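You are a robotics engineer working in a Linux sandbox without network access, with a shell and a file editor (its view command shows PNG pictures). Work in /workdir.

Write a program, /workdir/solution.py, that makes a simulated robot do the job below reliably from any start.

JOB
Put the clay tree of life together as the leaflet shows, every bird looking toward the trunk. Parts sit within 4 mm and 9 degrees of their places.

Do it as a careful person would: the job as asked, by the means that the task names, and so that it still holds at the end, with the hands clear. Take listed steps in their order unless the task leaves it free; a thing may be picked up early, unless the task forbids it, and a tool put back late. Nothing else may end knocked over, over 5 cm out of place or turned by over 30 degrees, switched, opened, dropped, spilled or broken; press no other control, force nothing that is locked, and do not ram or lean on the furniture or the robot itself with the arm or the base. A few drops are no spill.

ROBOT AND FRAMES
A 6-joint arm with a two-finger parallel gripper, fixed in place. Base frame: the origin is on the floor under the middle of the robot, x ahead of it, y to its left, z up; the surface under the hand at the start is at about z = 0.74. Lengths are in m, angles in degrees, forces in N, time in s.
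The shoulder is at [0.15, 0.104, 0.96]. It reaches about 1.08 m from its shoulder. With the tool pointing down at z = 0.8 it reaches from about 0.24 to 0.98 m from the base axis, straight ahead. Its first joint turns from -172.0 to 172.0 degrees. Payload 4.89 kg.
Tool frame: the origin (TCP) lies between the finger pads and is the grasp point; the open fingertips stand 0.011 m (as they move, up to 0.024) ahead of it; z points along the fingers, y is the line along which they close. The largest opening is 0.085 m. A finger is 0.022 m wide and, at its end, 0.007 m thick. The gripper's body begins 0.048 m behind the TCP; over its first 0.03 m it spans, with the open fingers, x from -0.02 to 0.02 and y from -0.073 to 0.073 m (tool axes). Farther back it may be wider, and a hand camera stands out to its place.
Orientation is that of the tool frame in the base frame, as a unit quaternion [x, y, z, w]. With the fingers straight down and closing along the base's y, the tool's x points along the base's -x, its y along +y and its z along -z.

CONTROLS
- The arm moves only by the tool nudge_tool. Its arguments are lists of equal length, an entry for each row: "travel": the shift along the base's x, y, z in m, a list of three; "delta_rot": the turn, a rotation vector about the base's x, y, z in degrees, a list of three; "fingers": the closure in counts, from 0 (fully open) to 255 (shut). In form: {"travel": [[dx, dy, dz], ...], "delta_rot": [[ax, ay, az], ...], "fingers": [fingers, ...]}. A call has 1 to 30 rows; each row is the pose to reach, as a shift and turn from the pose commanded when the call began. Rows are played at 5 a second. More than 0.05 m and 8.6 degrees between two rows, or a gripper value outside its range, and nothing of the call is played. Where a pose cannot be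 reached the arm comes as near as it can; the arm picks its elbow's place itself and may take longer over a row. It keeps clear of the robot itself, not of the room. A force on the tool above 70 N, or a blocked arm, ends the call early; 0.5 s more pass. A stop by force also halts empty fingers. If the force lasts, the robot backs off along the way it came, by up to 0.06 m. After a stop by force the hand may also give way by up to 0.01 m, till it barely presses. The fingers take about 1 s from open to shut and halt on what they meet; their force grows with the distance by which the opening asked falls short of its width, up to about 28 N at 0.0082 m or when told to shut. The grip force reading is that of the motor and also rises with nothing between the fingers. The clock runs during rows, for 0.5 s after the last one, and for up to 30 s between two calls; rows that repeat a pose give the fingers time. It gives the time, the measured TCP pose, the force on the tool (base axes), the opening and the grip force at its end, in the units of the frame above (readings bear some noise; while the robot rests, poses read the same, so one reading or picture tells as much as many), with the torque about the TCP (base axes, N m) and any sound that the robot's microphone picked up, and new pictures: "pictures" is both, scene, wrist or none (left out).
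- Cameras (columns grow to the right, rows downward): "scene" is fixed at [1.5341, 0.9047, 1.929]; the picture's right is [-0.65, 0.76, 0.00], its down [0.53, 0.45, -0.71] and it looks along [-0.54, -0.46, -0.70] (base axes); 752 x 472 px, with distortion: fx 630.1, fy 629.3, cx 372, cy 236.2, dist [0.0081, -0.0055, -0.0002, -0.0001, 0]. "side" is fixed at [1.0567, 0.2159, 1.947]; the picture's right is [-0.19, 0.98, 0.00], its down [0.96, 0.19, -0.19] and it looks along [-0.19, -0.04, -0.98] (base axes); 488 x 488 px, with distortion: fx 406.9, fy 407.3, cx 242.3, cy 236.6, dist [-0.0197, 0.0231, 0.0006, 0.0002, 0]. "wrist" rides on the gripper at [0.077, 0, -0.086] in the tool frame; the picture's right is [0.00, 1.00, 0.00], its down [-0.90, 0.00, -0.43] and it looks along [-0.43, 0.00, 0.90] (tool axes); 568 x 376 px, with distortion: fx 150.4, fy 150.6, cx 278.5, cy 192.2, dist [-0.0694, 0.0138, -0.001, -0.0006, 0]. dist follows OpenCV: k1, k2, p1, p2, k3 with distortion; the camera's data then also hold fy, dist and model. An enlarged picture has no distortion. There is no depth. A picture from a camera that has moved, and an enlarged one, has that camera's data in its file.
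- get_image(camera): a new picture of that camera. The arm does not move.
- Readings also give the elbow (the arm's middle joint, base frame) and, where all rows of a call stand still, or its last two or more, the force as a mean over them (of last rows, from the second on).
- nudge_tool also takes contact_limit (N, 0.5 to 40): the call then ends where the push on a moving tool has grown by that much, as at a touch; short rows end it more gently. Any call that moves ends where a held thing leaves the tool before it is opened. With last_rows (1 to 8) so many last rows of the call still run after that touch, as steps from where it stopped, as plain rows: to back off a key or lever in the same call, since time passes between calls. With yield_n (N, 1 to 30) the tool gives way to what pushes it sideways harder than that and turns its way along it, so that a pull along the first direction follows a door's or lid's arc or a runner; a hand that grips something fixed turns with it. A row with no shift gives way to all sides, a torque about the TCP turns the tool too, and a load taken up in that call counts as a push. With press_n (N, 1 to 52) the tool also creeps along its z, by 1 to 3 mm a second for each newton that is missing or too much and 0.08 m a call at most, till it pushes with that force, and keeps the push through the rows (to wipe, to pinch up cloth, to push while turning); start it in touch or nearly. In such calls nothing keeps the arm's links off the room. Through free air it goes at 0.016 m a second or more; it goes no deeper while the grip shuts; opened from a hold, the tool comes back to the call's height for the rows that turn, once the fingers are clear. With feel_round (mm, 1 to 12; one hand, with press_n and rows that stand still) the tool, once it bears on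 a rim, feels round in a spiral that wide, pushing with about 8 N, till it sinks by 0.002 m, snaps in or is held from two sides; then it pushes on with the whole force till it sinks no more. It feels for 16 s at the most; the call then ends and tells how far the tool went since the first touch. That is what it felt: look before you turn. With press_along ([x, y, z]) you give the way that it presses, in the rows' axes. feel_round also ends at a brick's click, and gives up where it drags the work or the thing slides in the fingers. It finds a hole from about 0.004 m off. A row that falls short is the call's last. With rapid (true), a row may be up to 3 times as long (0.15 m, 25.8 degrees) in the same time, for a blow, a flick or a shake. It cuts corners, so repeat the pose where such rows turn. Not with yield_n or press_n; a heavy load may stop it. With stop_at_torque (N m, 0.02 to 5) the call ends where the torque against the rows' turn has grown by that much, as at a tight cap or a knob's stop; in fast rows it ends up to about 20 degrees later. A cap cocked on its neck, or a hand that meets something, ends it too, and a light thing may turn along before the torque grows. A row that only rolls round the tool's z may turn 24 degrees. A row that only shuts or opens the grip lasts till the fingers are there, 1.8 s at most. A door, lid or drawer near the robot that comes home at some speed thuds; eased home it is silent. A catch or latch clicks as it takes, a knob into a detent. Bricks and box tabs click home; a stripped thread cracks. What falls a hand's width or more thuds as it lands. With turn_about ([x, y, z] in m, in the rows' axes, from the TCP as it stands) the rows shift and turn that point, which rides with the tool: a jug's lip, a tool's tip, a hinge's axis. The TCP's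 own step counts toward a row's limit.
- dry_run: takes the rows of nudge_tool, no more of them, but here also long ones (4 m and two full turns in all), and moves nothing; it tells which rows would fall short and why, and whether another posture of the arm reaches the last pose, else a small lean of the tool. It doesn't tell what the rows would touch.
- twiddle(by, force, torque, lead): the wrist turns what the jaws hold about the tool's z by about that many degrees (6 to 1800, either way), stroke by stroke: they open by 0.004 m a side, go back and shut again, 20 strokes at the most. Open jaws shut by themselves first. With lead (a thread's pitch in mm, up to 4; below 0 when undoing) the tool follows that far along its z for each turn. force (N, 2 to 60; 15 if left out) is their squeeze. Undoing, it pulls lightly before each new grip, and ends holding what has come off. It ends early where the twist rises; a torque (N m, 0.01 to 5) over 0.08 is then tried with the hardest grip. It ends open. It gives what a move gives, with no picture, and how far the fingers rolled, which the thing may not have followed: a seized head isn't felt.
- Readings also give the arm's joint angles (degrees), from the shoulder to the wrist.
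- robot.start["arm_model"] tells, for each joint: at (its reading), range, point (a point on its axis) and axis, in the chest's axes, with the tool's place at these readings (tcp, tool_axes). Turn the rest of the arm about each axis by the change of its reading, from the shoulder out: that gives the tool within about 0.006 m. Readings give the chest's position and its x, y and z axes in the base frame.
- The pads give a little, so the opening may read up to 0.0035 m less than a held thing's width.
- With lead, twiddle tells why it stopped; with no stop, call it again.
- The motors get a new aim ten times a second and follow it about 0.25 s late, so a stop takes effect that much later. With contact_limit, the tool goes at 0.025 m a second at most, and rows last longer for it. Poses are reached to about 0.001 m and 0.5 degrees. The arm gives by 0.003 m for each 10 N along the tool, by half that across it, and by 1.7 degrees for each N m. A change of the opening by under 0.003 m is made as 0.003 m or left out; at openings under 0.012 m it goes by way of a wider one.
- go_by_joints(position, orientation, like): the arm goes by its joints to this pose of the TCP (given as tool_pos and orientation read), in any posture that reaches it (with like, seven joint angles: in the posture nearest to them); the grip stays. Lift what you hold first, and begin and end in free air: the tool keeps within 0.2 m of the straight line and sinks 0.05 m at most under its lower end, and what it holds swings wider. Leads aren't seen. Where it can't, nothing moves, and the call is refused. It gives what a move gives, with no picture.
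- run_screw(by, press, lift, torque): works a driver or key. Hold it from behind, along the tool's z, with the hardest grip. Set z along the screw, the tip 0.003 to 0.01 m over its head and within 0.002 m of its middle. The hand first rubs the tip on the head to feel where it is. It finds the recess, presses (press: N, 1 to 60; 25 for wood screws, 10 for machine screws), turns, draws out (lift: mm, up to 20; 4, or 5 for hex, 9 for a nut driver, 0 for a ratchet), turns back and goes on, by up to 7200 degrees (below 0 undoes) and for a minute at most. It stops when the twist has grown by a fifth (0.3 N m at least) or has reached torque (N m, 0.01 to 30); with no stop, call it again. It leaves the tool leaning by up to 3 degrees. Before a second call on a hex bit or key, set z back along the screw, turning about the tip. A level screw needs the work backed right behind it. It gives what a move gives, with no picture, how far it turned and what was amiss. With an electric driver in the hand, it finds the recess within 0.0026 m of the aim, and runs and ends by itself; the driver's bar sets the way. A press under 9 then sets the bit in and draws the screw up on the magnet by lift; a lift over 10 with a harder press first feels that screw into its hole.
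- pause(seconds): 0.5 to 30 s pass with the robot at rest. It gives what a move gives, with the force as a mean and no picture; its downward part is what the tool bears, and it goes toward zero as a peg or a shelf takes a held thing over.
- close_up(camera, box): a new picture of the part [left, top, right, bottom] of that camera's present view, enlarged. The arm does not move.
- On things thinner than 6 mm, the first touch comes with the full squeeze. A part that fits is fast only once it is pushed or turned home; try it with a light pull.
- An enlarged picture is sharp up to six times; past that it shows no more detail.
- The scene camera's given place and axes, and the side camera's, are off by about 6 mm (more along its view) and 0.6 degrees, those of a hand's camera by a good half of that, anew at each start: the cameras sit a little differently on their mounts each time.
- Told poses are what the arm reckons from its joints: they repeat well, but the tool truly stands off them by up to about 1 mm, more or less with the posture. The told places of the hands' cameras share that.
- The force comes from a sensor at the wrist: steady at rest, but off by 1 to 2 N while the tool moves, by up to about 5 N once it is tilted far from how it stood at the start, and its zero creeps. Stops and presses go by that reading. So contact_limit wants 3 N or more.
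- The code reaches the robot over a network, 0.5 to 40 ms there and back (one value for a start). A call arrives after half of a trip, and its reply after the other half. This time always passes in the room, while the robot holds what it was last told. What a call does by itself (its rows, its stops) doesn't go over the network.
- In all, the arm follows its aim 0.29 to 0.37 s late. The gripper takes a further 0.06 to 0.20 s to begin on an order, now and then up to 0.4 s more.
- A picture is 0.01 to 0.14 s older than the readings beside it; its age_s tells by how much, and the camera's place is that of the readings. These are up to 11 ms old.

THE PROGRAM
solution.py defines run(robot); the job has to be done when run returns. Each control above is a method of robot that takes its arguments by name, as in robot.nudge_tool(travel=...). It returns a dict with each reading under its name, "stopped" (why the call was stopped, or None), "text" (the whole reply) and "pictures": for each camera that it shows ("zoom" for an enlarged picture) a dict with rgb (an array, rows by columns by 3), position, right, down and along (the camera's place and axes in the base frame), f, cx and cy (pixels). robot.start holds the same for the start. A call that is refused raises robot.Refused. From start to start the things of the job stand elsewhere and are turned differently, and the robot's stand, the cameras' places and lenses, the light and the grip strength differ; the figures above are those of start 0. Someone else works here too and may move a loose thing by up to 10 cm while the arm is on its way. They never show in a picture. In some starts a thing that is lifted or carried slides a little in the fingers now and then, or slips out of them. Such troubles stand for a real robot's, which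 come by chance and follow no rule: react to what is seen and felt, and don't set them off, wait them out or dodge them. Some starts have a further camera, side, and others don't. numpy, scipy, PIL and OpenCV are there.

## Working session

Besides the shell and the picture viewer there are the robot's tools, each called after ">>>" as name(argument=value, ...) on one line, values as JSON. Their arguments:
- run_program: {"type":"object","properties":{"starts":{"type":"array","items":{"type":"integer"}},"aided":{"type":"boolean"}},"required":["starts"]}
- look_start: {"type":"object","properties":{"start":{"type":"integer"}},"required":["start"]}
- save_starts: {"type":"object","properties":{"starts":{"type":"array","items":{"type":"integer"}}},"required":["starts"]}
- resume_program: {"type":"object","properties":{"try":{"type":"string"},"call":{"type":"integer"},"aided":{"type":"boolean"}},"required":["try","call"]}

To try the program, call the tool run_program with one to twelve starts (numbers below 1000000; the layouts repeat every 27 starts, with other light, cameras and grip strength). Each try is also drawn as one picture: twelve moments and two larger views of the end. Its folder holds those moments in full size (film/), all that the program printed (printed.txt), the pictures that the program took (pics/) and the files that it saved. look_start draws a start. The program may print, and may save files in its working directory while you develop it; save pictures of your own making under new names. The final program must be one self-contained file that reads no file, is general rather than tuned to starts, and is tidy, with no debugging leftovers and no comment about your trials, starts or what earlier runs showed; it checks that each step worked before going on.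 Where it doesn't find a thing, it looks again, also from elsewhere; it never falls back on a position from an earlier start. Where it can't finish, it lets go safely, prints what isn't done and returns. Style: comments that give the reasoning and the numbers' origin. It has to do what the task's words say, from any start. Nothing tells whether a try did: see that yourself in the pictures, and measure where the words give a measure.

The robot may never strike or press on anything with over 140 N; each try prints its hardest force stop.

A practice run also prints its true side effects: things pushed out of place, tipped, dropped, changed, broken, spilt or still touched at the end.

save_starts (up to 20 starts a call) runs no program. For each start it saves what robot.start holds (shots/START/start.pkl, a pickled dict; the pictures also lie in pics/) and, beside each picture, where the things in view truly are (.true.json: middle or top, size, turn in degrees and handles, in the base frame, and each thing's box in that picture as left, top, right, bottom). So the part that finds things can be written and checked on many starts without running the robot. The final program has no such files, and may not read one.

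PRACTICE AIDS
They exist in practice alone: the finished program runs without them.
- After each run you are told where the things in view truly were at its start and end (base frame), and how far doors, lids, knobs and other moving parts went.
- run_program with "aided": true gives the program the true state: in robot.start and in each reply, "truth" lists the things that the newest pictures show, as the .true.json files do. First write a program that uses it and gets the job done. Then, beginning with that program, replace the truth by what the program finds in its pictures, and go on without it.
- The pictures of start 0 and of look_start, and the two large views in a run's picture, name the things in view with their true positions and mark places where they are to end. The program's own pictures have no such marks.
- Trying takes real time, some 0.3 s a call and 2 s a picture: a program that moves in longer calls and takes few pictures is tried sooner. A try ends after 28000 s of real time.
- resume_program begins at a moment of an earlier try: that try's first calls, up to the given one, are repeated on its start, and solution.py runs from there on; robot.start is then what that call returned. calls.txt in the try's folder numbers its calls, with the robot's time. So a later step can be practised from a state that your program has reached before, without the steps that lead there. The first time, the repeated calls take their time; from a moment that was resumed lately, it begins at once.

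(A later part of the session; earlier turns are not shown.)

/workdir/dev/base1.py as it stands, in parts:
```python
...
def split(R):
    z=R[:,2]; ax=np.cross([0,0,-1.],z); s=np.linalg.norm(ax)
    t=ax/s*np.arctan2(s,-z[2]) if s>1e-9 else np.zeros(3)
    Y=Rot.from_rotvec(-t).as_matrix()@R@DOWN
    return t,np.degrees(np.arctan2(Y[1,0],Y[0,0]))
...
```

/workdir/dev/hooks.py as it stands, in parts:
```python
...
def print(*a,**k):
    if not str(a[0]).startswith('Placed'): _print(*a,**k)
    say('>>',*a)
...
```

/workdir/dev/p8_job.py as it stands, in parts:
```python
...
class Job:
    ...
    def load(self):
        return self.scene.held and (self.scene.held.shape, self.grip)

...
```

View /tmp/m.png

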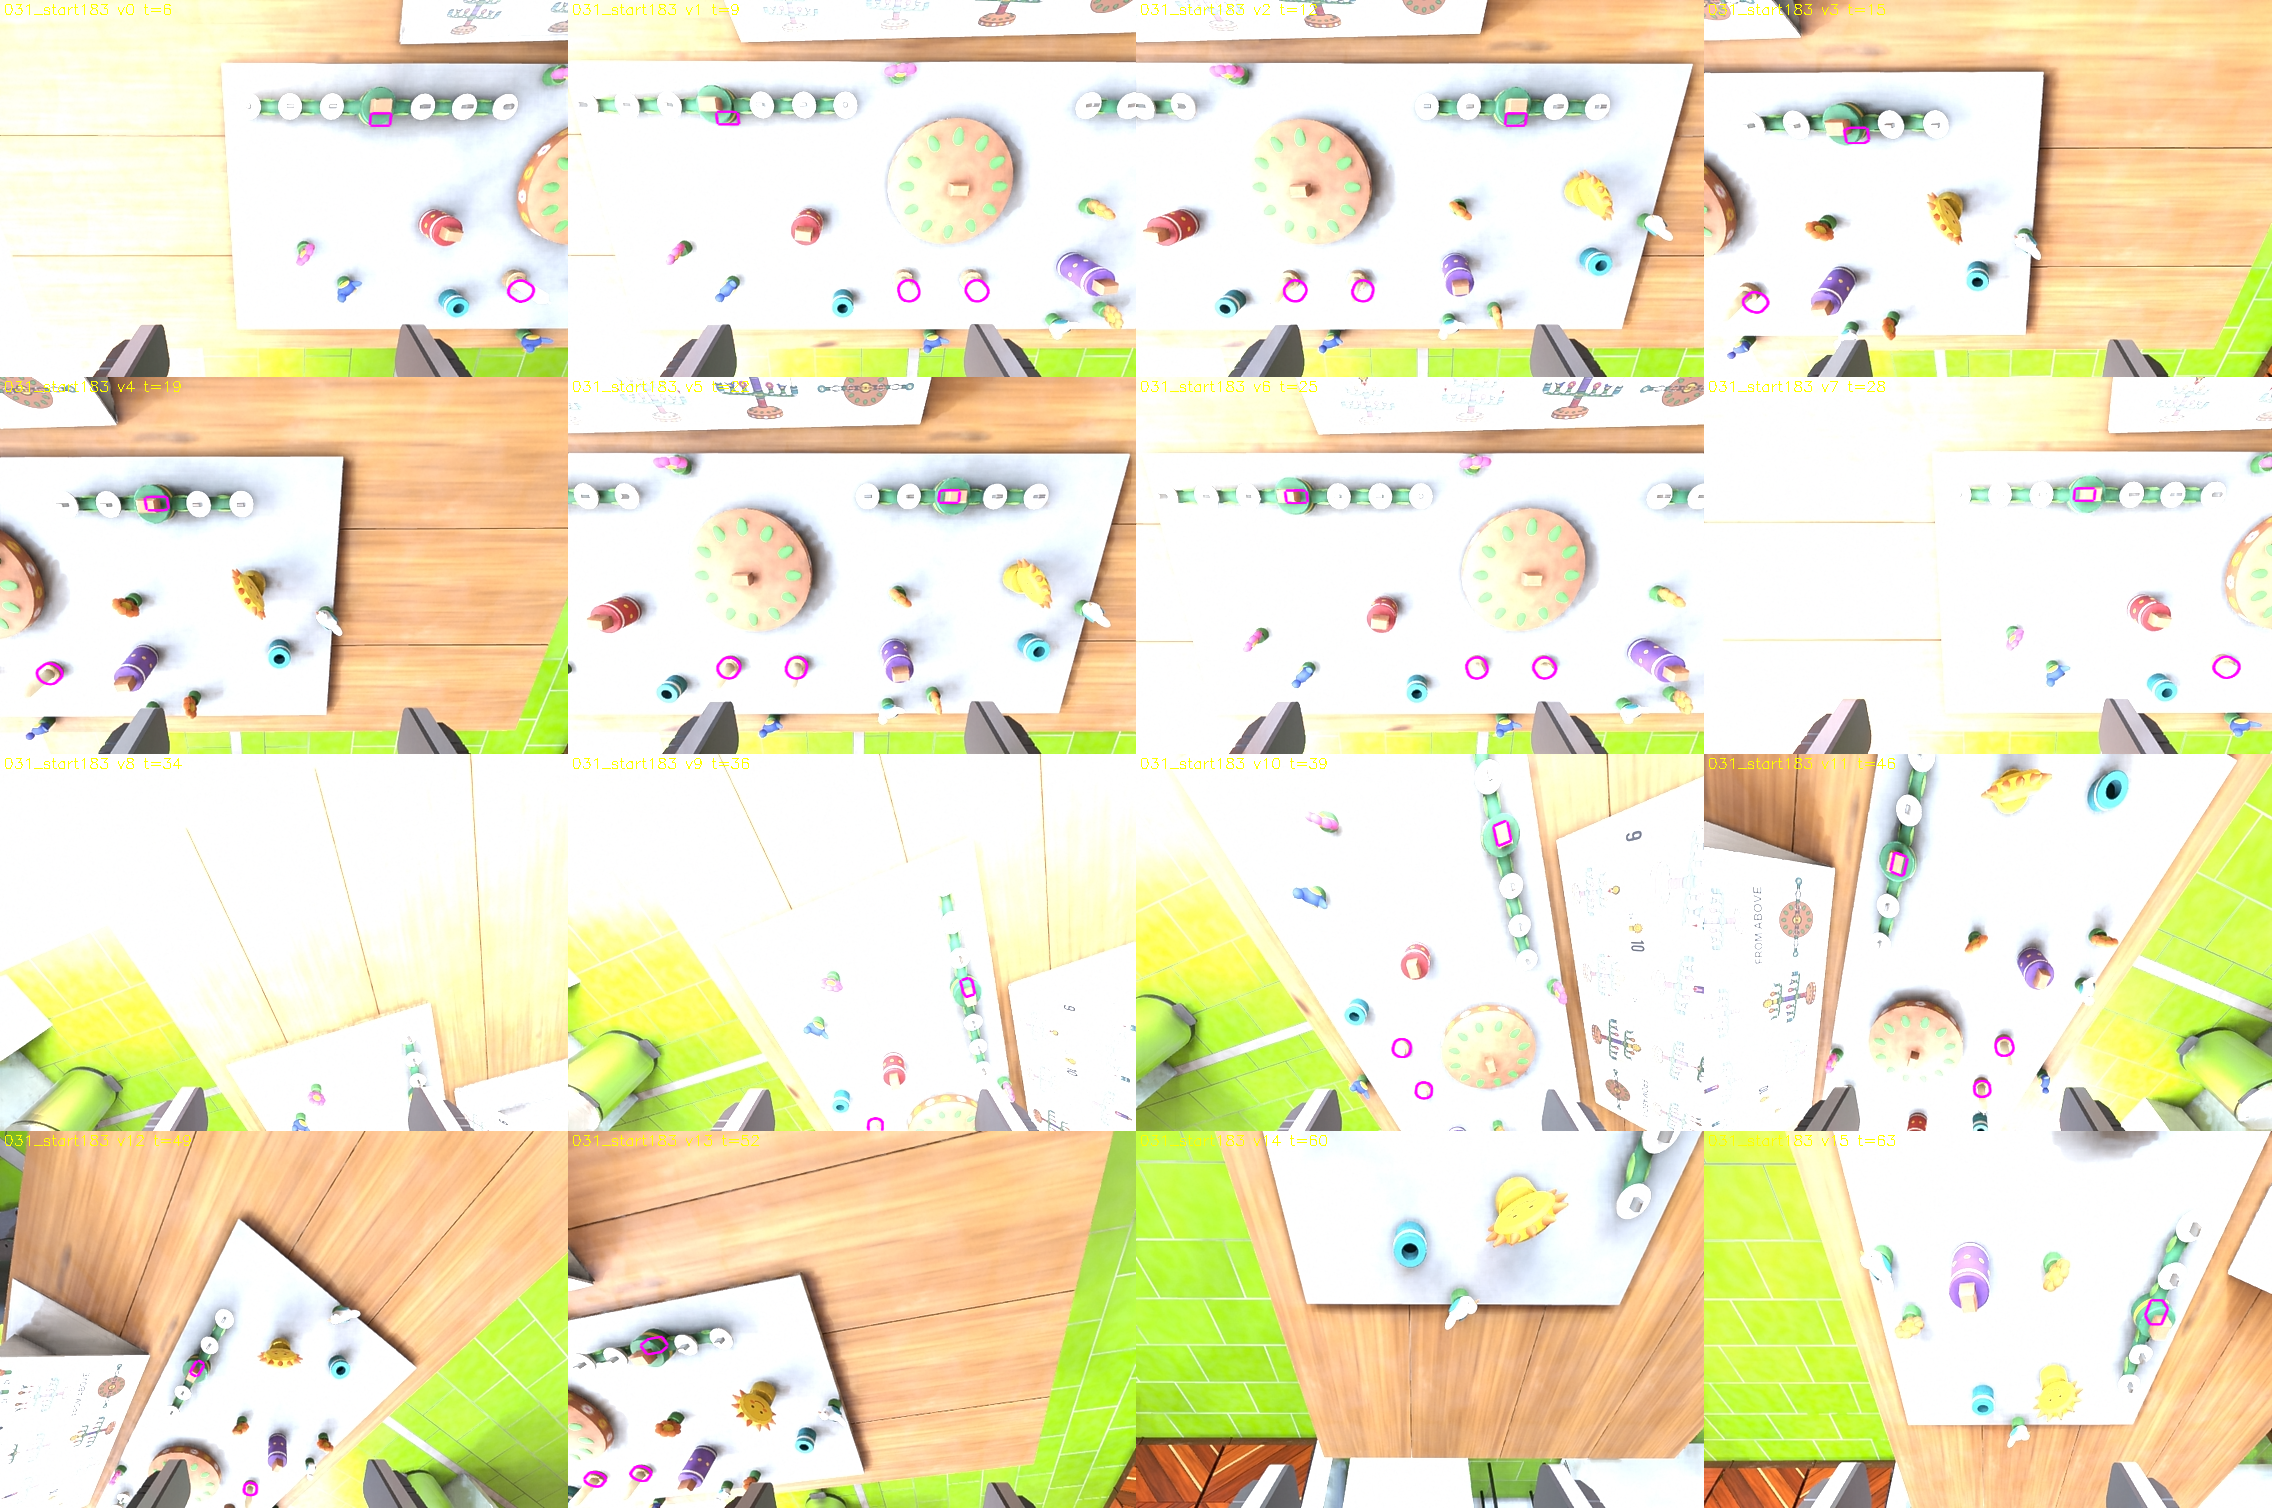

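```bash
cd /workdir/dev; cat p3_vision.py
```

```text
# ---------------------------------------------------------------------------
# Pictures
# ---------------------------------------------------------------------------

def likeness(hsv, colour):
    """How well pixels (hue, saturation, value) match a named colour, 0 to 1. Outside the
    colour's ranges the match fades softly, which allows for grain and blur."""
    hue, spread, s_low, s_high, v_low, v_high = np.moveaxis(COLOUR_TABLE[colour], -1, 0)
    h, s, v = np.moveaxis(hsv, -1, 0)
    miss = ((np.maximum(abs(wrap(h - hue)) - spread, 0) / 4) ** 2
            + (np.maximum(np.maximum(s_low - s, s - s_high), 0) / 0.05) ** 2
            + (np.maximum(np.maximum(v_low - v, v - v_high), 0) / 0.1) ** 2)
    return np.exp(-miss / 2)


class View:
    """A picture without distortion, with the camera's pose (x right, y down, z along)."""

    def __init__(self, picture):
        self.rgb = picture['rgb']
        self.f, self.centre = picture['f'], np.array([picture['cx'], picture['cy']])
        if 'dist' in picture:
            lens = lambda fy: np.array([[self.f, 0, picture['cx']], [0, fy, picture['cy']], [0, 0, 1]])
            self.rgb = cv2.undistort(self.rgb, lens(picture['fy']), np.array(picture['dist']), None, lens(self.f))
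        axes = Rotation.from_matrix(np.c_[picture['right'], picture['down'], picture['along']]).as_matrix()
        self.told = pose(picture['position'], axes)
        self.camera = self.told
        self.size = np.array(self.rgb.shape[1::-1])
        self.grey = np.full(3, 160, np.float32)  # the board's colour in this picture
        self.hand = None  # the tool's pose, for a picture of the hand's camera
        self.screens = []  # (shape, pose) of the hand and its load, which hide things

    @property
    def eye(self):
        return self.camera[:3, 3]

    def project(self, points):
        local = apply(inverse(self.camera), points)
        return self.f * local[..., :2] / np.maximum(local[..., 2:], 1e-3) + self.centre

    def rays(self, pixels):
        flat = (np.reshape(pixels, (-1, 2)) - self.centre) / self.f
        return unit(np.c_[flat, np.ones(len(flat))]) @ self.camera[:3, :3].T

    def inside(self, pixels, border=0):
        return np.all((pixels >= border) & (pixels <= self.size - 1 - border), -1)

    def pixel_size(self, point):
        return apply(inverse(self.camera), point)[..., 2] / self.f

    def sample(self, pixels):
        """Colours at a 2D array of pixels, as multiples of the board's grey."""
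        colours = cv2.remap(self.rgb, pixels.astype(np.float32), None, cv2.INTER_LINEAR,
                            borderMode=cv2.BORDER_REPLICATE)
        return colours / self.grey

    def on_plane(self, pixels, height):
        """The points at a height that are seen at these pixels."""
        rays = self.rays(pixels)
        return self.eye + rays * ((height - self.eye[2]) / np.minimum(rays[:, 2:], -0.05))

    def silhouette(self, shape, place, border=0):
        """The pixels that a shape covers, grown by a border (pixels)."""
        mask = np.zeros(self.rgb.shape[:2], np.uint8)
        for points in shape.skins:
            points = apply(place, points)
            points = points[(points - self.eye) @ self.camera[:3, 2] > 10 * MM]
            if len(points) > 2:
                cv2.fillConvexPoly(mask, cv2.convexHull(np.int32(np.round(self.project(points)))), 1)
        return cv2.dilate(mask, np.ones((2 * int(border) + 1,) * 2, np.uint8)) > 0

    def covered(self, rays, depth, others):
        """Which rays meet one of the other (shape, pose) pairs before `depth`."""
        hidden = np.zeros(len(rays), bool)
        for shape, place in others:
            offset = apply(place, shape.centre) - self.eye
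            near = offset @ offset - (rays @ offset) ** 2 < shape.radius ** 2
            if near.any():
                hidden[near] |= shape.cast(place, self.eye, rays[near])[0] < depth[near]
        return hidden


def to_hsv(colours):
    return cv2.cvtColor(colours.astype(np.float32), cv2.COLOR_RGB2HSV)


def pixel_grid(low, high, step):
    return np.stack(np.meshgrid(np.arange(low[0], high[0], step), np.arange(low[1], high[1], step)), -1)


# ---------------------------------------------------------------------------
# Fitting a shape's pose to the edges in pictures
# ---------------------------------------------------------------------------

RING = np.array([(np.cos(a), np.sin(a)) for a in np.arange(12) * np.pi / 6 + 0.2])
# Where a thing is, half to all of its edges are found, as the light allows. Where it is not,
# chance finds less than a third.
PRESENT = 0.35


def outline(view, shape, place, others, cells=90):
    """Where a view should show borders between colours: pixels, normals, the colours
    on the near and on the far side, and the points on the shape."""
    def cast(pixels):
        return shape.cast(place, view.eye, view.rays(pixels))

    box = view.project(apply(place, shape.points[::5]))
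    low, high = np.maximum(box.min(0) - 8, 2), np.minimum(box.max(0) + 8, view.size - 2)
    if np.any(high - low < 8):
        return None
    step = max(np.sqrt(np.prod(high - low)) / cells, 1.0)
    grid = pixel_grid(low, high, step)
    colour = cast(grid)[1].reshape(grid.shape[:2])
    across, down = colour[:, :-1] != colour[:, 1:], colour[:-1] != colour[1:]
    a, b = np.r_[grid[:, :-1][across], grid[:-1][down]], np.r_[grid[:, 1:][across], grid[1:][down]]
    first = np.r_[colour[:, :-1][across], colour[:-1][down]]
    if len(a) < 8:
        return None
    some = np.unique(np.linspace(0, len(a) - 1, 600).astype(int))
    a, b, first = a[some], b[some], first[some]
    for _ in range(4):  # halving puts the border within a 16th of a cell
        middle = (a + b) / 2
        same = (cast(middle)[1] == first)[:, None]
        a, b = np.where(same, middle, a), np.where(same, b, middle)
    (depth_a, colour_a), (depth_b, colour_b) = cast(a), cast(b)
    a_near = depth_a < depth_b
    near, far = np.where(a_near, colour_a, colour_b), np.where(a_near, colour_b, colour_a)
    pixels, depth = (a + b) / 2, np.minimum(depth_a, depth_b)
    # A ring of rays gives the border's normal and weeds out corners and slivers.
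    around = cast(pixels[:, None] + RING * np.clip(step, 1.5, 2.5))[1].reshape(len(pixels), -1)
    is_near, is_far = around == near[:, None], around == far[:, None]
    normals = (is_far * 1.0 - is_near) @ RING
    keep = (np.linalg.norm(normals, axis=1) > 6.8) & ((is_near | is_far).all(1))  # a straight one gives 7.7
    normals = unit(normals)
    for side in (-3, 3):
        keep &= ~view.covered(view.rays(pixels + side * normals), depth + MM, others)
    if keep.sum() < 8:
        return None
    points = view.eye + view.rays(pixels) * depth[:, None]
    return pixels[keep], normals[keep], near[keep], far[keep], points[keep]


def find_edges(view, pixels, normals, near, far, span):
    """Along each normal, the offset (pixels) and quality of the step from the near
    colour to the far one. A colour of -1 stands for any background."""
    step = max(0.5, span / 16)
    side = max(int(round(2.0 / step)), 1)
    along = np.arange(-span - 2 * side * step, span + 2.01 * side * step, step)
    line = pixels[:, None] + normals[:, None] * along[:, None]
    tangent = normals[:, None, ::-1] * (1, -1)
    colours = sum(view.sample(line + k * tangent) for k in (-1, 0, 1)) / 3
    hsv = to_hsv(colours)
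    like_near = likeness(hsv, near[:, None])
    tinted = COLOUR_TABLE[near, 1] < 180
    like_far = np.where(far[:, None] >= 0, likeness(hsv, far[:, None]), 1 - 0.7 * like_near * tinted[:, None])
    # Changes of tint count double: shadows change only the brightness.
    colours = 2 * colours - colours.mean(2, keepdims=True)
    colours = cv2.GaussianBlur(colours, (0, 1), 0.7 / step)
    slope = np.linalg.norm(np.gradient(colours, step, axis=1), axis=2)
    fits = (0.08 + np.roll(like_near, side, 1)) * (0.08 + np.roll(like_far, -side, 1))
    peak = (slope >= np.roll(slope, 1, 1)) & (slope > np.roll(slope, -1, 1)) & (abs(along) <= span)
    quality = peak * fits * slope / (slope + 0.05) * (slope > 0.015) * view.inside(line, 1)
    best = np.clip(np.argmax(quality / (1 + (along / span) ** 2), 1), 1, len(along) - 2)
    rows = np.arange(len(best))
    before, at, after = (slope[rows, best + k] for k in (-1, 0, 1))
    fine = np.clip((after - before) / np.maximum(2 * (2 * at - before - after), 1e-9), -0.5, 0.5)
    return along[best] + fine * step, quality[rows, best]


class Edges:
    """Edges found in one view. Each spans a plane with the eye, in which its point of the
    shape has to lie: so the pose follows from distances between points and planes."""

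    def __init__(self, view, shape, place, others, span):
        self.view, self.count = view, 0
        found = outline(view, shape, place, others)
        if found is None:
            return
        pixels, normals, near, far, points = found
        self.pixel = np.maximum(view.pixel_size(points), 1e-5)
        span = float(np.clip(span / np.median(self.pixel), 2.5, 40))
        offset, self.quality = find_edges(view, pixels, normals, near, far, span)
        seen = pixels + normals * offset[:, None]
        self.planes = unit(np.cross(view.rays(seen), view.rays(seen + normals[:, ::-1] * (1, -1))))
        self.local = apply(inverse(place), points)
        self.span, self.count = span * self.pixel, len(pixels)

    def misses(self, place):
        points = apply(place, self.local)
        return points, ((points - self.view.eye) * self.planes).sum(1)

    def weights(self, miss, tight):
        """Tukey weights. An edge is good to half a pixel or 0.15 mm, and as errors run
        along whole borders a view counts as no more than 40 separate edges."""
        noise = np.maximum(0.5 * self.pixel, 0.15 * MM)
        cut = np.maximum(self.span * tight, 3 * noise)
        robust = np.maximum(1 - (miss / cut) ** 2, 0) ** 2
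        return robust * np.minimum(self.quality / 0.5, 1) / noise ** 2 * min(1, 40 / self.count)

    def agreeing(self, place):
        """How many clear edges lie as close as the pixels and the model (good to 0.4 mm) allow."""
        close = abs(self.misses(place)[1]) < np.maximum(1.2 * self.pixel, 0.4 * MM)
        return np.sum(close & (self.quality > 0.12))


def moved(place, step):
    """A pose after a shift (m) and a turn about its own origin (radians), in base axes."""
    return pose(place[:3, 3] + step[:3], rotation(np.degrees(step[3:])) @ place[:3, :3])


def difference(a, b):
    return np.r_[a[:3, 3] - b[:3, 3], np.radians(rotation_vector(a[:3, :3] @ b[:3, :3].T))]


def trust(shift, tilt, axes=np.eye(3)):
    """The information matrix of a belief good to `shift` (mm) along, and `tilt` (degrees)
    about, the given axes."""
    frame = np.kron(np.eye(2), axes[:3, :3])
    spread = np.r_[np.ones(3) * shift * MM, np.radians(np.ones(3) * tilt)]
    return frame @ np.diag(spread ** -2) @ frame.T


class Fit:
    """A pose, and how many of the `count` edges that it should show were found in place."""

    def __init__(self, place, matches, count):
        self.place, self.matches, self.count, self.agreement = place, matches, count, matches / max(count, 1)


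def fit(shape, place, views, others=(), spans=(4, 2, 1), prior=None, info=None):
    """Refines a pose, searching ever closer (spans, mm) round the outline. `prior` and
    `info` hold what is known beforehand. `agreement` is the share of edges that match."""
    prior = place if prior is None else prior
    info = trust(20, 15) if info is None else info
    found = []
    for span in spans:
        found = [Edges(v, shape, place, list(others) + v.screens, span * MM) for v in views]
        found = [e for e in found if e.count]
        for tight in (1.5, 1.0, 0.6, 0.4, 0.3):
            total, pull = info.copy(), info @ difference(prior, place)
            for edges in found:
                points, miss = edges.misses(place)
                rows = np.c_[edges.planes, np.cross(points - place[:3, 3], edges.planes)]
                weighted = rows.T * edges.weights(miss, tight)
                total += weighted @ rows
                pull -= weighted @ miss
            place = moved(place, np.linalg.solve(total, pull))
    return Fit(place, sum(e.agreeing(place) for e in found), sum(e.count for e in found))


def calibrate(shape, place, views, correction):
    """Fits one thing and the error of the hand camera's mount to many views of that thing.
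    The mount is told to about 4 mm (more along the view) and 0.4 degrees: that is the prior."""
    for span in (6, 4, 2, 1):
        for view in views:
            view.camera = view.told @ correction
        found = [Edges(v, shape, place, v.screens, span * MM) for v in views]
        found = [e for e in found if e.count]
        seen = [e.planes @ e.view.camera[:3, :3] for e in found]
        for tight in (1.5, 1.0, 0.6, 0.4, 0.3):
            total = np.zeros((12, 12))
            total[:6, :6], total[6:, 6:] = trust(50, (0.1, 0.1, 20)), trust((4, 4, 10), 0.4)
            error = np.r_[0, 0, 0, np.radians(swing(place[:3, 2], Z)), difference(np.eye(4), correction)]
            pull = total @ error
            for edges, planes in zip(found, seen):
                view = edges.view
                view.camera = view.told @ correction
                edges.planes = planes @ view.camera[:3, :3].T
                points, miss = edges.misses(place)
                rows = np.c_[edges.planes, np.cross(points - place[:3, 3], edges.planes), -planes,
                             -np.cross(points - view.eye, edges.planes) @ view.camera[:3, :3]]
                weighted = rows.T * edges.weights(miss, tight)
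                total += weighted @ rows
                pull -= weighted @ miss
            step = np.linalg.solve(total, pull)
            place, correction = moved(place, step[:6]), correction @ moved(np.eye(4), step[6:])
    for view in views:
        view.camera = view.told @ correction
    return place, correction
```

```bash
cd /workdir/dev; export OMP_NUM_THREADS=1 OPENBLAS_NUM_THREADS=1; cat > t_expo.py <<'E'
import pickle,glob,cv2,numpy as np,re
rows=[]
for d in sorted(glob.glob('/workdir/runs/0*_start*')):
    try: L=pickle.load(open(d+'/views.pkl','rb'))
    except Exception: continue
    V=L['views']
    if len(V)<6: continue
    try:
        clip=[(cv2.imdecode(v['rgb'],1).min(2)>=250).mean() for v in V[:4]]
        w=cv2.imread(d+'/pics/000_wrist.png')
        rows.append((V[5]['grey'].mean(),d.split('/')[-1],np.round(V[5]['grey']),np.round(clip,2),None if w is None else round(w.mean())))
    except Exception as e: pass
seen=set()
for r in sorted(rows,key=lambda r:-r[0]):
    n=r[1].split('start')[1]
    if n in seen: continue
    seen.add(n); print(*r[1:])
E
python t_expo.py
```

```text
031_start183 [255. 255. 255.] [0.32 0.6  0.48 0.32] 198
026_start29 [184. 181. 180.] [0. 0. 0. 0.] 125
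029_start77 [184. 179. 181.] [0. 0. 0. 0.] 136
027_start44 [175. 178. 184.] [0.   0.   0.01 0.  ] 135
027_start47 [174. 173. 180.] [0. 0. 0. 0.] 124
025_start15 [174. 175. 177.] [0. 0. 0. 0.] 120
026_start27 [173. 174. 177.] [0. 0. 0. 0.] 123
029_start68 [178. 173. 169.] [0. 0. 0. 0.] 110
026_start38 [178. 172. 165.] [0. 0. 0. 0.] 120
024_start11 [164. 167. 166.] [0. 0. 0. 0.] 114
030_start162 [168. 164. 165.] [0. 0. 0. 0.] 105
028_start54 [168. 164. 164.] [0. 0. 0. 0.] 120
026_start30 [167. 164. 160.] [0. 0. 0. 0.] 121
030_start167 [162. 164. 160.] [0. 0. 0. 0.] 107
030_start171 [166. 162. 158.] [0. 0. 0. 0.] 132
024_start28 [167. 161. 156.] [0. 0. 0. 0.] 127
028_start60 [166. 161. 157.] [0. 0. 0. 0.] 118
014_start3 [159. 160. 164.] [0. 0. 0. 0.] 127
026_start40 [158. 160. 165.] [0. 0. 0. 0.] 119
025_start21 [160. 159. 159.] [0. 0. 0. 0.] 113
010_start7 [161. 156. 159.] [0. 0. 0. 0.] 116
031_start178 [159. 159. 158.] [0. 0. 0. 0.] 108
029_start78 [163. 157. 154.] [0. 0. 0. 0.] 100
014_start13 [159. 158. 156.] [0. 0. 0. 0.] 121
025_start17 [154. 157. 162.] [0. 0. 0. 0.] 135
026_start43 [159. 157. 156.] [0. 0. 0. 0.] 107
029_start71 [158. 156. 157.] [0. 0. 0. 0.] 112
029_start73 [159. 156. 155.] [0. 0. 0. 0.] 121
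030_start170 [152. 157. 159.] [0. 0. 0. 0.] 133
029_start138 [149. 153. 162.] [0. 0. 0. 0.] 124
030_start166 [170. 151. 143.] [0. 0. 0. 0.] 115
014_start34 [142. 156. 162.] [0. 0. 0. 0.] 135
009_start6 [156. 150. 151.] [0. 0. 0. 0.] 119
025_start19 [154. 154. 148.] [0. 0. 0. 0.] 118
028_start56 [152. 151. 149.] [0. 0. 0. 0.] 114
026_start42 [149. 149. 150.] [0. 0. 0. 0.] 119
025_start16 [152. 148. 147.] [0. 0. 0. 0.] 119
025_start20 [150. 147. 149.] [0. 0. 0. 0.] 122
028_start55 [151. 148. 147.] [0. 0. 0. 0.] 145
030_start165 [150. 148. 148.] [0. 0. 0. 0.] 134
027_start45 [147. 147. 150.] [0. 0. 0. 0.] 122
024_start36 [143. 147. 152.] [0. 0. 0. 0.] 95
030_start173 [146. 146. 150.] [0. 0. 0. 0.] 103
031_start180 [144. 146. 151.] [0. 0. 0. 0.] 130
029_start76 [141. 146. 153.] [0. 0. 0. 0.] 137
014_start4 [148. 147. 144.] [0. 0. 0. 0.] 107
028_start51 [140. 147. 152.] [0. 0. 0. 0.] 117
024_start35 [137. 149. 152.] [0. 0. 0. 0.] 98
025_start14 [147. 145. 145.] [0. 0. 0. 0.] 121
029_start72 [143. 145. 149.] [0. 0. 0. 0.] 109
029_start75 [143. 144. 149.] [0. 0. 0. 0.] 103
024_start10 [149. 144. 141.] [0. 0. 0. 0.] 122
028_start59 [146. 145. 143.] [0. 0. 0. 0.] 120
028_start58 [143. 142. 148.] [0. 0. 0. 0.] 114
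031_start177 [151. 144. 138.] [0. 0. 0. 0.] 133
031_start184 [145. 143. 143.] [0. 0. 0. 0.] 91
026_start41 [142. 141. 147.] [0. 0. 0. 0.] 125
027_start50 [143. 141. 146.] [0. 0. 0. 0.] 115
029_start70 [145. 142. 143.] [0. 0. 0. 0.] 127
031_start185 [137. 142. 149.] [0. 0. 0. 0.] 124
014_start12 [142. 142. 143.] [0. 0. 0. 0.] 124
024_start33 [141. 142. 144.] [0. 0. 0. 0.] 129
029_start74 [135. 142. 149.] [0. 0. 0. 0.] 123
030_start172 [143. 142. 140.] [0. 0. 0. 0.] 112
027_start48 [141. 141. 142.] [0. 0. 0. 0.] 124
009_start1 [145. 139. 138.] [0. 0. 0. 0.] 116
030_start164 [144. 139. 139.] [0. 0. 0. 0.] 114
031_start175 [136. 140. 146.] [0. 0. 0. 0.] 118
031_start176 [142. 138. 142.] [0. 0. 0. 0.] 111
013_start9 [139. 139. 140.] [0. 0. 0. 0.] 114
026_start37 [148. 138. 132.] [0. 0. 0. 0.] 113
026_start39 [141. 138. 139.] [0. 0. 0. 0.] 103
010_start5 [144. 138. 135.] [0. 0. 0. 0.] 122
029_start69 [151. 136. 129.] [0. 0. 0. 0.] 121
025_start22 [149. 138. 128.] [0. 0. 0. 0.] 109
030_start169 [144. 138. 133.] [0. 0. 0. 0.] 121
027_start46 [144. 135. 133.] [0. 0. 0. 0.] 102
030_start168 [133. 138. 140.] [0. 0. 0. 0.] 113
031_start179 [134. 135. 142.] [0. 0. 0. 0.] 114
025_start24 [136. 134. 136.] [0. 0. 0. 0.] 103
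028_start57 [136. 134. 136.] [0. 0. 0. 0.] 123
031_start182 [138. 135. 130.] [0. 0. 0. 0.] 91
028_start61 [137. 132. 130.] [0. 0. 0. 0.] 129
030_start163 [140. 130. 129.] [0. 0. 0. 0.] 120
014_start2 [129. 133. 135.] [0. 0. 0. 0.] 114
024_start32 [132. 132. 133.] [0. 0. 0. 0.] 104
014_start0 [135. 132. 128.] [0. 0. 0. 0.] 100
024_start31 [131. 130. 133.] [0. 0. 0. 0.] 106
014_start8 [132. 130. 131.] [0. 0. 0. 0.] 97
025_start23 [124. 127. 133.] [0. 0. 0. 0.] 99
025_start18 [121. 124. 129.] [0. 0. 0. 0.] 98
027_start49 [123. 120. 118.] [0. 0. 0. 0.] 100
031_start174 [120. 118. 119.] [0. 0. 0. 0.] 116
031_start181 [117. 117. 120.] [0. 0. 0. 0.] 101
```

```bash
cd /workdir/dev; cat p2a_colours.py; cat p5_scene.py
```

```text
# ---------------------------------------------------------------------------
# The paints: hue and its half width (degrees), saturation from and to, value
# from and to. They are taken relative to the grey board, which cancels the
# camera's exposure and colour cast.
# ---------------------------------------------------------------------------

COLOURS = {
    'blue': (229, 10, 0.35, 1, 0.15, 2), 'pink': (329, 12, 0.35, 1, 0.25, 2),
    'orange': (23, 5, 0.58, 1, 0.35, 2), 'yellow': (44, 8, 0.55, 1, 0.3, 2),
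    'teal': (188, 10, 0.3, 1, 0.15, 2), 'red': (359, 7, 0.42, 1, 0.25, 2),
    'purple': (268, 11, 0.28, 1, 0.2, 2), 'stem': (107, 15, 0.28, 1, 0.12, 2),
    'bough': (133, 15, 0.24, 1, 0.12, 2), 'leaf': (93, 12, 0.3, 1, 0.2, 2),
    'clay': (21, 5, 0.33, 0.68, 0.35, 2), 'wax': (52, 20, 0.085, 0.36, 0.45, 2),
    'white': (0, 180, 0, 0.12, 0.8, 2), 'steel': (0, 180, 0, 0.16, 0.45, 1.05),
    'hole': (188, 25, 0.25, 1, 0, 0.45), 'wood': (29, 5, 0.38, 0.6, 0.4, 1.6),
    'board': (0, 180, 0, 0.04, 0.5, 1.1), 'black': (0, 180, 0, 0.3, 0, 0.6),
}
COLOUR_NAMES = list(COLOURS)
COLOUR_TABLE = np.array(list(COLOURS.values()), np.float32)


# ---------------------------------------------------------------------------
# What is on the table, and finding it in pictures
# ---------------------------------------------------------------------------

class Thing:
    def __init__(self, kind, place):
        self.kind, self.shape, self.place = kind, kind.shape, place
        self.slot = None  # where it sits on the tree, once it does
        self.doubtful = False  # whether it needs a closer look before it is taken
        self.views = []  # such closer looks
        self.shifts = 0  # how often it has been moved about on the board

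    @property
    def centre(self):
        return apply(self.place, self.shape.centre)

    @property
    def tilt(self):
        return angle(self.place[:3, 2], Z)

    @property
    def stands(self):
        return self.tilt < 2 + 2 * self.kind.lean

    @property
    def lies(self):
        return self.tilt > 30


def upright(place):
    """The pose with its z axis swung to the vertical."""
    return pose(place[:3, 3], rotation(swing(place[:3, 2], Z)) @ place[:3, :3])


def highest(results):
    """The best of some (merit, pose) pairs."""
    return max(results, key=lambda result: result[0], default=(0, None))


class Clues:
    """How much each pixel of a view speaks for (up to 1) or against (-0.5) each colour.
    A colour that the board or the table has too counts for little."""

    def __init__(self, view, screens):
        self.view = view
        hsv = to_hsv(view.rgb / view.grey)
        self.like = np.array([likeness(hsv, colour) for colour in range(len(COLOURS))])
        ground = self.like[[COLOUR_NAMES.index('board'), COLOUR_NAMES.index('wood')]].max(0)
        self.votes = self.like * (1.5 - 0.7 * ground) - 0.5
        self.open = np.ones(ground.shape, bool)
        for shape, place in screens + view.screens:
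            self.open &= ~view.silhouette(shape, place, 2)
        self.open[[0, -1]] = self.open[:, [0, -1]] = False

    def claim(self, shape, place):
        """Takes the pixels that a known thing explains out of the search."""
        own = self.like[np.unique(shape.colour[:-1])].max(0) > 0.2
        own = np.uint8(self.view.silhouette(shape, place, 2) & own)
        self.open &= cv2.dilate(own, np.ones((3, 3), np.uint8)) == 0  # with its blurred border

    def spots(self, colour, size, height):
        """(strength, pixel) of the blobs of a colour that are about `size` in radius."""
        view = self.view
        sigma = size / view.pixel_size(view.on_plane(view.size / 2, height)[0])
        shrink = max(sigma / 4, 1)
        paint = np.float32(np.maximum(self.votes[colour], 0) * self.open)
        paint = cv2.resize(paint, None, fx=1 / shrink, fy=1 / shrink, interpolation=cv2.INTER_AREA)
        blob = cv2.GaussianBlur(paint, (0, 0), sigma / shrink) - cv2.GaussianBlur(paint, (0, 0), 2.5 * sigma / shrink)
        rows, columns = np.nonzero((blob == cv2.dilate(blob, np.ones((9, 9), np.uint8))) & (blob > 0.03))
        return [(blob[r, c], (np.array([c, r]) + 0.5) * shrink) for r, c in zip(rows, columns)]

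    def tally(self, shape, place, shifts):
        """For each shift of the shape: the mean vote for its colours, and the share of it in sight."""
        view, centre = self.view, apply(place, shape.centre)
        if not view.inside(view.project(centre), -0.7 * shape.radius / view.pixel_size(centre)):
            return np.zeros((2, len(shifts)))
        box = view.project(apply(place, shape.points[::9]))
        low, high = box.min(0), box.max(0) + 1
        pixels = pixel_grid(low, high, np.sqrt(np.prod(high - low)) / 22).reshape(-1, 2)
        colour = shape.cast(place, view.eye, view.rays(pixels))[1]
        at = pixels[colour >= 0] + (view.project(centre + shifts) - view.project(centre))[:, None]
        x, y = np.moveaxis(np.clip(np.round(at), 0, view.size - 1).astype(int), -1, 0)
        seen = self.open[y, x]
        return np.array([(self.votes[colour[colour >= 0], y, x] * seen).sum(1), seen.sum(1)]) / max(x.shape[1], 1)


def colour_match(shape, place, clues, reach=0.0):
    """The best mean vote within `reach` of a pose, and the pose that gets it."""
    steps = np.linspace(-reach, reach, 13 if reach else 1)
    shifts = np.array([(x, y, 0) for x in steps for y in steps])
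    votes, seen = sum(c.tally(shape, place, shifts) for c in clues)
    score = votes / np.maximum(seen, 0.8)
    return score.max(), shifted(place, shifts[score.argmax()])


@functools.lru_cache(None)
def attitudes(kind, standing):
    """The ways in which a part may stand or lie, in steps of about 10 mm at its rim."""
    step = min(20, np.degrees(10 * MM / kind.shape.radius))
    if standing:
        return [turn(Z, spin) for spin in np.arange(0, kind.symmetry or step, step)]
    points = kind.shape.points - kind.shape.points.mean(0)
    rests = [turn(X, 180)] if kind.name == 'cup' else []
    for spin in np.arange(0, kind.symmetry or 1, 180 if 'bough' in kind.name else 45):
        # On its side it comes to rest where its middle is lowest.
        leans = [turn(X, lean) @ turn(Z, spin) for lean in range(70, 112, 3)]
        rests.append(max(leans, key=lambda lean: apply(lean, points)[:, 2].min()))
    return [turn(Z, yaw) @ rest for rest in rests for yaw in np.arange(0, 360, step)]


class Scene:
    def __init__(self, board):
        self.board, self.leaflet, self.things = board, None, []
        self.held = None  # the thing in the fingers, which is not among the things meanwhile
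        self.phantoms = []  # chance matches that a closer look did not bear out
        self.caution = 0.0  # further room for the arm's links, once one of them has touched something
        self.least_merit = 0.7  # what a match needs to count as a part; see `judge`

    @property
    def level(self):
        return self.board[2, 3]

    @property
    def foot(self):
        return next((thing for thing in self.things if thing.kind.name == 'foot'), None)

    def over_board(self, points, inset=0.0):
        return np.all(abs(apply(inverse(self.board), points)[..., :2]) < BOARD_HALF - inset, -1)

    def on_table(self, point):
        """Whether a point is over the table round the board, and not behind the leaflet."""
        (x, y, _), (along, behind, _) = (apply(inverse(place), point) for place in (self.board, self.leaflet))
        return abs(x) < 0.7 and -0.2 < y < 0.4 and not (abs(along) < 0.23 and behind > 0.01)

    def ground(self, points, inset=0.0):
        return self.level - BOARD_THICKNESS * ~self.over_board(points, inset)

    def rested(self, shape, place):
        """The pose raised or lowered until the shape touches the board or the table."""
        points = apply(place, shape.points)
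        return shifted(place, -Z * (points[:, 2] - self.ground(points, 2 * MM)).min())

    def screens(self):
        return [] if self.leaflet is None else [(LEAFLET, self.leaflet)]

    def shapes(self, *skip):
        """(shape, pose) of everything that stands on the board or the table."""
        return ([(t.shape, t.place) for t in self.things if t not in skip] + self.screens()
                + [(shape, self.board @ place) for shape, place in FITTINGS])

    def later(self, gone, new=()):
        """A scene as it would be without some things and with others."""
        scene = copy.copy(self)
        scene.things = [thing for thing in self.things if thing not in gone] + list(new)
        return scene

    def loose(self, kind=None):
        return [t for t in self.things if t.slot is None and t.kind.holds and kind in (None, t.kind)]

    def settle(self, kind, place, views, others, spans, standing):
        """Fits a part that rests on the ground, which fixes its distance from the camera."""
        for holder in apply(self.board, HOLDERS):
            # From above, a candle is hard to tell from its pale holder; but that fixes its lower end.
            if standing and kind.name == 'candle' and np.linalg.norm(holder - place[:3, 3]) < 13 * MM:
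                return fit(kind.shape, pose(holder), views, others, (2, 1), info=trust((0.5, 0.5, 0.3), 0.7))
        info = trust((20, 20, 0.3), (kind.lean, kind.lean, 20)) if standing else trust((20, 20, 1.5), 15)
        for span in spans:
            prior = self.rested(kind.shape, upright(place) if standing else place)
            start = pose(prior[:3, 3], place[:3, :3]) if standing else place
            found = fit(kind.shape, start, views, others, (span,), prior, info)
            place = found.place
        return found

    def judge(self, kind, place, clues, others, spans, standing):
        """(merit, pose) after a fit. The merit adds up matching edges and colours: a true
        part gets about 0.8 to 1.4, a chance match under 0.7."""
        shape, found = kind.shape, self.settle(kind, place, [c.view for c in clues], others, spans, standing)
        centre = apply(found.place, shape.centre)
        for thing in self.things:  # two things cannot fill the same space
            if np.linalg.norm(apply(thing.place, thing.shape.points) - centre, axis=1).min() < 5 * MM:
                return 0, None
        edges = found.agreement * min(1, found.count / 120)
        return edges + colour_match(shape, found.place, clues)[0] / 2, found.place

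    def identify(self, kind, guesses, clues, standing):
        """The best (merit, pose) near the guessed poses. Colours narrow them down for the fit."""
        shape, others = kind.shape, self.shapes()
        ranked = [colour_match(shape, guess, clues, max(12 * MM, kind.spot)) for guess in guesses]
        ranked.sort(key=lambda r: -r[0])
        spans = (shape.radius / MM / 25 + 2, 3, 2)
        least = 0 if kind.name == 'foot' else 0.12  # clay is so like wood that its votes are weak
        best = highest(self.judge(kind, place, clues, others, spans, standing)
                       for score, place in ranked[:3 if standing else 6] if score > max(least, ranked[0][0] - 0.15))
        if standing and 0.3 < best[0] < 1 and kind.name != 'foot':  # perhaps it leans on something
            leaning = self.judge(kind, best[1], clues, others, (8, 6, 4, 3, 2), False)
            best = leaning if leaning[0] > best[0] + 0.15 else best
        if not standing and best[0] > 0.3 and kind.name == 'candle':
            # Its long sides match just as well if it is shifted along its length, or end for end.
            places = [best[1] @ about(shape.centre, X, flip) @ pose(Z * along * MM)
                      for flip in (0, 180) for along in (-5, 0, 5)]
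            best = highest([best] + [self.judge(kind, place, clues, others, (4, 3, 2), False) for place in places])
        return best

    def guesses(self, kind, colour, view, pixel, standing):
        """Poses in which a part shows the middle of its patch of this colour at the pixel."""
        shape = kind.shape
        patch = np.vstack([points for points, c in zip(shape.skins, shape.colour) if c == colour]).mean(0)
        for attitude in attitudes(kind, standing):
            offset, lowest = apply(attitude, patch), apply(attitude, shape.points[::3])[:, 2].min()
            for level in (self.level, self.level - BOARD_THICKNESS):
                place = shifted(attitude, view.on_plane(pixel, level - lowest + offset[2])[0] - offset)
                centre = apply(place, shape.centre)
                if level in (self.ground(centre, 15 * MM), self.ground(centre, -10 * MM)):
                    yield place

    def seeds(self, kind, clues, near):
        """The strongest spots of a part's key colours that lie on the table, no two together."""
        height = self.level + kind.shape.centre[2] * 0.7
        spots = [(strength, colour, c.view, pixel) for c in clues for colour in kind.keys
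                 for strength, pixel in c.spots(colour, kind.spot, height)]
        seeds, taken = [], []
        for _, colour, view, pixel in sorted(spots, key=lambda s: -s[0]):
            point = view.on_plane(pixel, height)[0]
            if not (self.over_board(point) if kind.name == 'foot' else self.on_table(point)):
                continue
            if near is not None and np.linalg.norm((point - near)[:2]) > kind.shape.radius + 25 * MM:
                continue
            if all(np.linalg.norm(point - other) > 2 * kind.spot + 4 * MM for other in taken):
                seeds.append((colour, view, pixel))
                taken.append(point)
        return seeds[:3 + 3 * len(kind.keys)]

    def find_one(self, kind, clues, near=None):
        """The best (merit, pose) of a kind among the unclaimed pixels. Most parts stand,
        so other attitudes are tried only if no spot is a good standing one."""
        seeds, best = self.seeds(kind, clues, near), (0, None)
        for standing in (True, False)[:1 if kind.name == 'foot' else 2]:
            for seed in seeds[:None if standing else 5]:
                found = self.identify(kind, list(self.guesses(kind, *seed, standing)), clues, standing)
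                best = highest([best, found])
                if best[0] > 1.15:
                    break
            if best[0] > 1 and Thing(kind, best[1]).stands:
                break
        return best

    def clues(self, views):
        """Clues in which the known things have claimed their pixels."""
        clues = [Clues(view, self.screens()) for view in views]
        for thing, c in itertools.product(self.things + self.phantoms, clues):
            c.claim(thing.shape, thing.place)
        return clues

    def missing(self):
        known = [thing.kind for thing in self.things + [self.held] if thing]
        return [kind for kind in KINDS.values() for _ in range(kind.count - known.count(kind))]

    def search(self, views, kinds):
        """Adds a part of each of these kinds, if one can be seen in the views."""
        clues = self.clues(views)
        for kind in kinds:
            merit, place = self.find_one(kind, clues)
            if merit > self.least_merit:
                thing = Thing(kind, place)
                # One view cannot tell the attitude of a part that lies, nor its level at the board's edge.
                thing.doubtful = merit < 0.8 or not thing.stands or not self.over_board(place[:3, 3], 8 * MM)
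                self.things.append(thing)
                for c in clues:
                    c.claim(kind.shape, place)

    def has_vanished(self, thing, views):
        """Whether a thing's place is in sight, and shows neither its edges nor its colours."""
        clues = [Clues(view, self.screens()) for view in views]
        for c, other in itertools.product(clues, self.things):
            if other is not thing and other.slot and not thing.slot:
                c.open &= ~c.view.silhouette(other.shape, other.place)
        seen = sum(c.tally(thing.shape, thing.place, np.zeros((1, 3)))[1, 0] for c in clues)
        edges = fit(thing.shape, thing.place, views, self.shapes(thing), (2,), info=trust(1, 2)).agreement
        merit = edges + colour_match(thing.shape, thing.place, clues, 1.5 * MM)[0] / 2
        return seen > 0.5 and merit < (0.35 if thing.slot else 0.45)

    def has_stranger(self, view, point):
        """Whether something coloured is on the board near a point where nothing should be."""
        hsv = to_hsv(view.rgb / view.grey)
        odd = (hsv[..., 1] > 0.3) & (hsv[..., 2] > 0.2) & view.silhouette(HAND_ROOM, pose(point))
        odd &= view.silhouette(BOARD, self.board) & ~view.silhouette(BOARD_RIM, self.board)
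        pixel = view.pixel_size(point)
        for shape, place in self.shapes() + view.screens:
            odd &= ~view.silhouette(shape, place, 5 * MM / pixel + 2)
        odd = cv2.morphologyEx(np.uint8(odd), cv2.MORPH_OPEN, np.ones((3, 3), np.uint8))
        return odd.sum() * (pixel / MM) ** 2 > 80  # mm^2; the least part shows about 150


def find_board(views, level, shoulder):
    """(merit, rough pose) of the board: the rectangle in the arm's reach that is grey inside and has
    wood around it, on a map of the table's plane with 6 mm cells. A perfect match would get 2."""
    cell, half = 6 * MM, 230
    grid = pixel_grid((-half, -half), (half + 1, half + 1), 1) * cell
    points = np.dstack([grid + shoulder[:2], np.full(grid.shape[:2], level)])
    grey, wood, weight = np.zeros((3,) + grid.shape[:2], np.float32)
    for view in views:
        pixels = view.project(points)
        colours = view.sample(pixels)
        hue, _, value = np.moveaxis(to_hsv(colours), -1, 0)
        warmth = 1 - colours[..., 2] / np.maximum(value, 0.01)  # under any cast the board has little of it
        seen, pale = view.inside(pixels, 2) & (value > 0.35), np.clip((0.24 - warmth) / 0.06, -1, 1)
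        grey += seen * pale
        wood += seen * np.where(abs(hue - 30) < 16, -pale, -np.maximum(pale, 0))
        weight += seen
    maps, size = np.dstack([grey, wood]) / np.maximum(weight, 1)[..., None], np.int32(np.round(2 * BOARD_HALF / cell))
    in_reach = abs(np.linalg.norm(grid, axis=2) - 0.65) < 0.3

    def best_at(yaw):
        matrix = cv2.getRotationMatrix2D((half, half), float(yaw), 1)
        turned = cv2.warpAffine(maps, matrix, in_reach.shape)
        inner, outer = (cv2.boxFilter(turned, -1, tuple(size + extra), normalize=False) for extra in (0, 8))
        score = in_reach * (inner[..., 0] / size.prod() + (outer - inner)[..., 1] / ((size + 8).prod() - size.prod()))
        row, column = np.unravel_index(score.argmax(), score.shape)
        middle = (cv2.invertAffineTransform(matrix) @ (column, row, 1) - half) * cell + shoulder[:2]
        return score.max(), pose((*middle, level)) @ turn(Z, yaw)

    merit, board = highest(best_at(yaw) for yaw in np.arange(0, 180, 1.5))
    return merit, board @ turn(Z, 180 * (board[:2, 1] @ (board[:3, 3] - shoulder)[:2] > 0))  # y toward the robot


def board_grey(views, board):
    return np.median(np.vstack([view.rgb[view.silhouette(BOARD, board)] for view in views]), 0).astype(np.float32)


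def find_leaflet(views, board):
    """The best fit of the leaflet along the board's near edge."""
    info = trust((50, 20, 0.3), (0.05, 0.05, 3), board)
    fits = [fit(LEAFLET, board @ pose((x, 0.197, -0.009)), views, (), (25, 12, 5), info=info)
            for x in np.arange(-0.2, 0.21, 0.04)]
    return max(fits, key=lambda found: found.agreement)


def tenon_direction(foot, views):
    """The foot's leaves repeat every 30 degrees. Of these six ways, the tenon lies in the
    one whose edges and creases show the strongest shading."""
    probe = Shape(tenon('clay', 0, 43, 18, 12, 16) + block('wood', (-8, -5, 58), (8, 5, 59.05)))

    def shading(place):
        steps = []
        for view in views:
            found = outline(view, probe, place, view.screens)
            if found is not None:
                pixels, normals = found[:2]
                near, far = view.sample(np.array([pixels - 2 * normals, pixels + 2 * normals]))
                steps.append(np.minimum(abs(near - far).sum(1), 0.4).mean())
        return sum(steps)

    return max((foot @ turn(Z, spin) for spin in range(0, 180, 30)), key=shading)
```

View /workdir/runs/031_start183/pics/000_wrist.png

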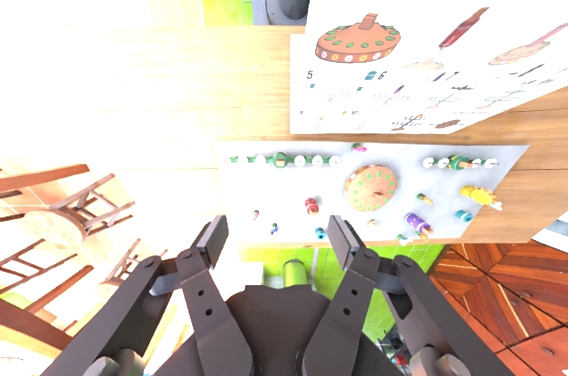

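```bash
cd /workdir/runs/031_start183/pics; cat 000_wrist.json; cat 005_zoom.json; python - <<'E'
import cv2,numpy as np
a=[cv2.imread(f'000_{n}.png') for n in ('scene','side','wrist')]
H=max(x.shape[0] for x in a)
cv2.imwrite('/tmp/m.png',np.hstack([np.pad(x,((0,H-x.shape[0]),(0,0),(0,0))) for x in a]))
E
```

```text
{"position": [0.5564, -0.0853, 1.1352], "right": [-0.0001, 1.0, -0.0011], "down": [0.9031, 0.0006, 0.4295], "along": [0.4295, -0.001, -0.9031], "f": 150.4, "cx": 278.5, "cy": 192.2, "fy": 150.6, "dist": [-0.0694, 0.0138, -0.001, -0.0006, 0], "model": "radial", "age_s": 0.076}{"position": [0.6684, -0.1808, 1.167], "right": [-0.0005, 1.0, 0.0011], "down": [0.9235, -0.0, 0.3836], "along": [0.3836, 0.0012, -0.9235], "f": 340.7, "cx": 283.6, "cy": 272.3, "age_s": 0.07}
```

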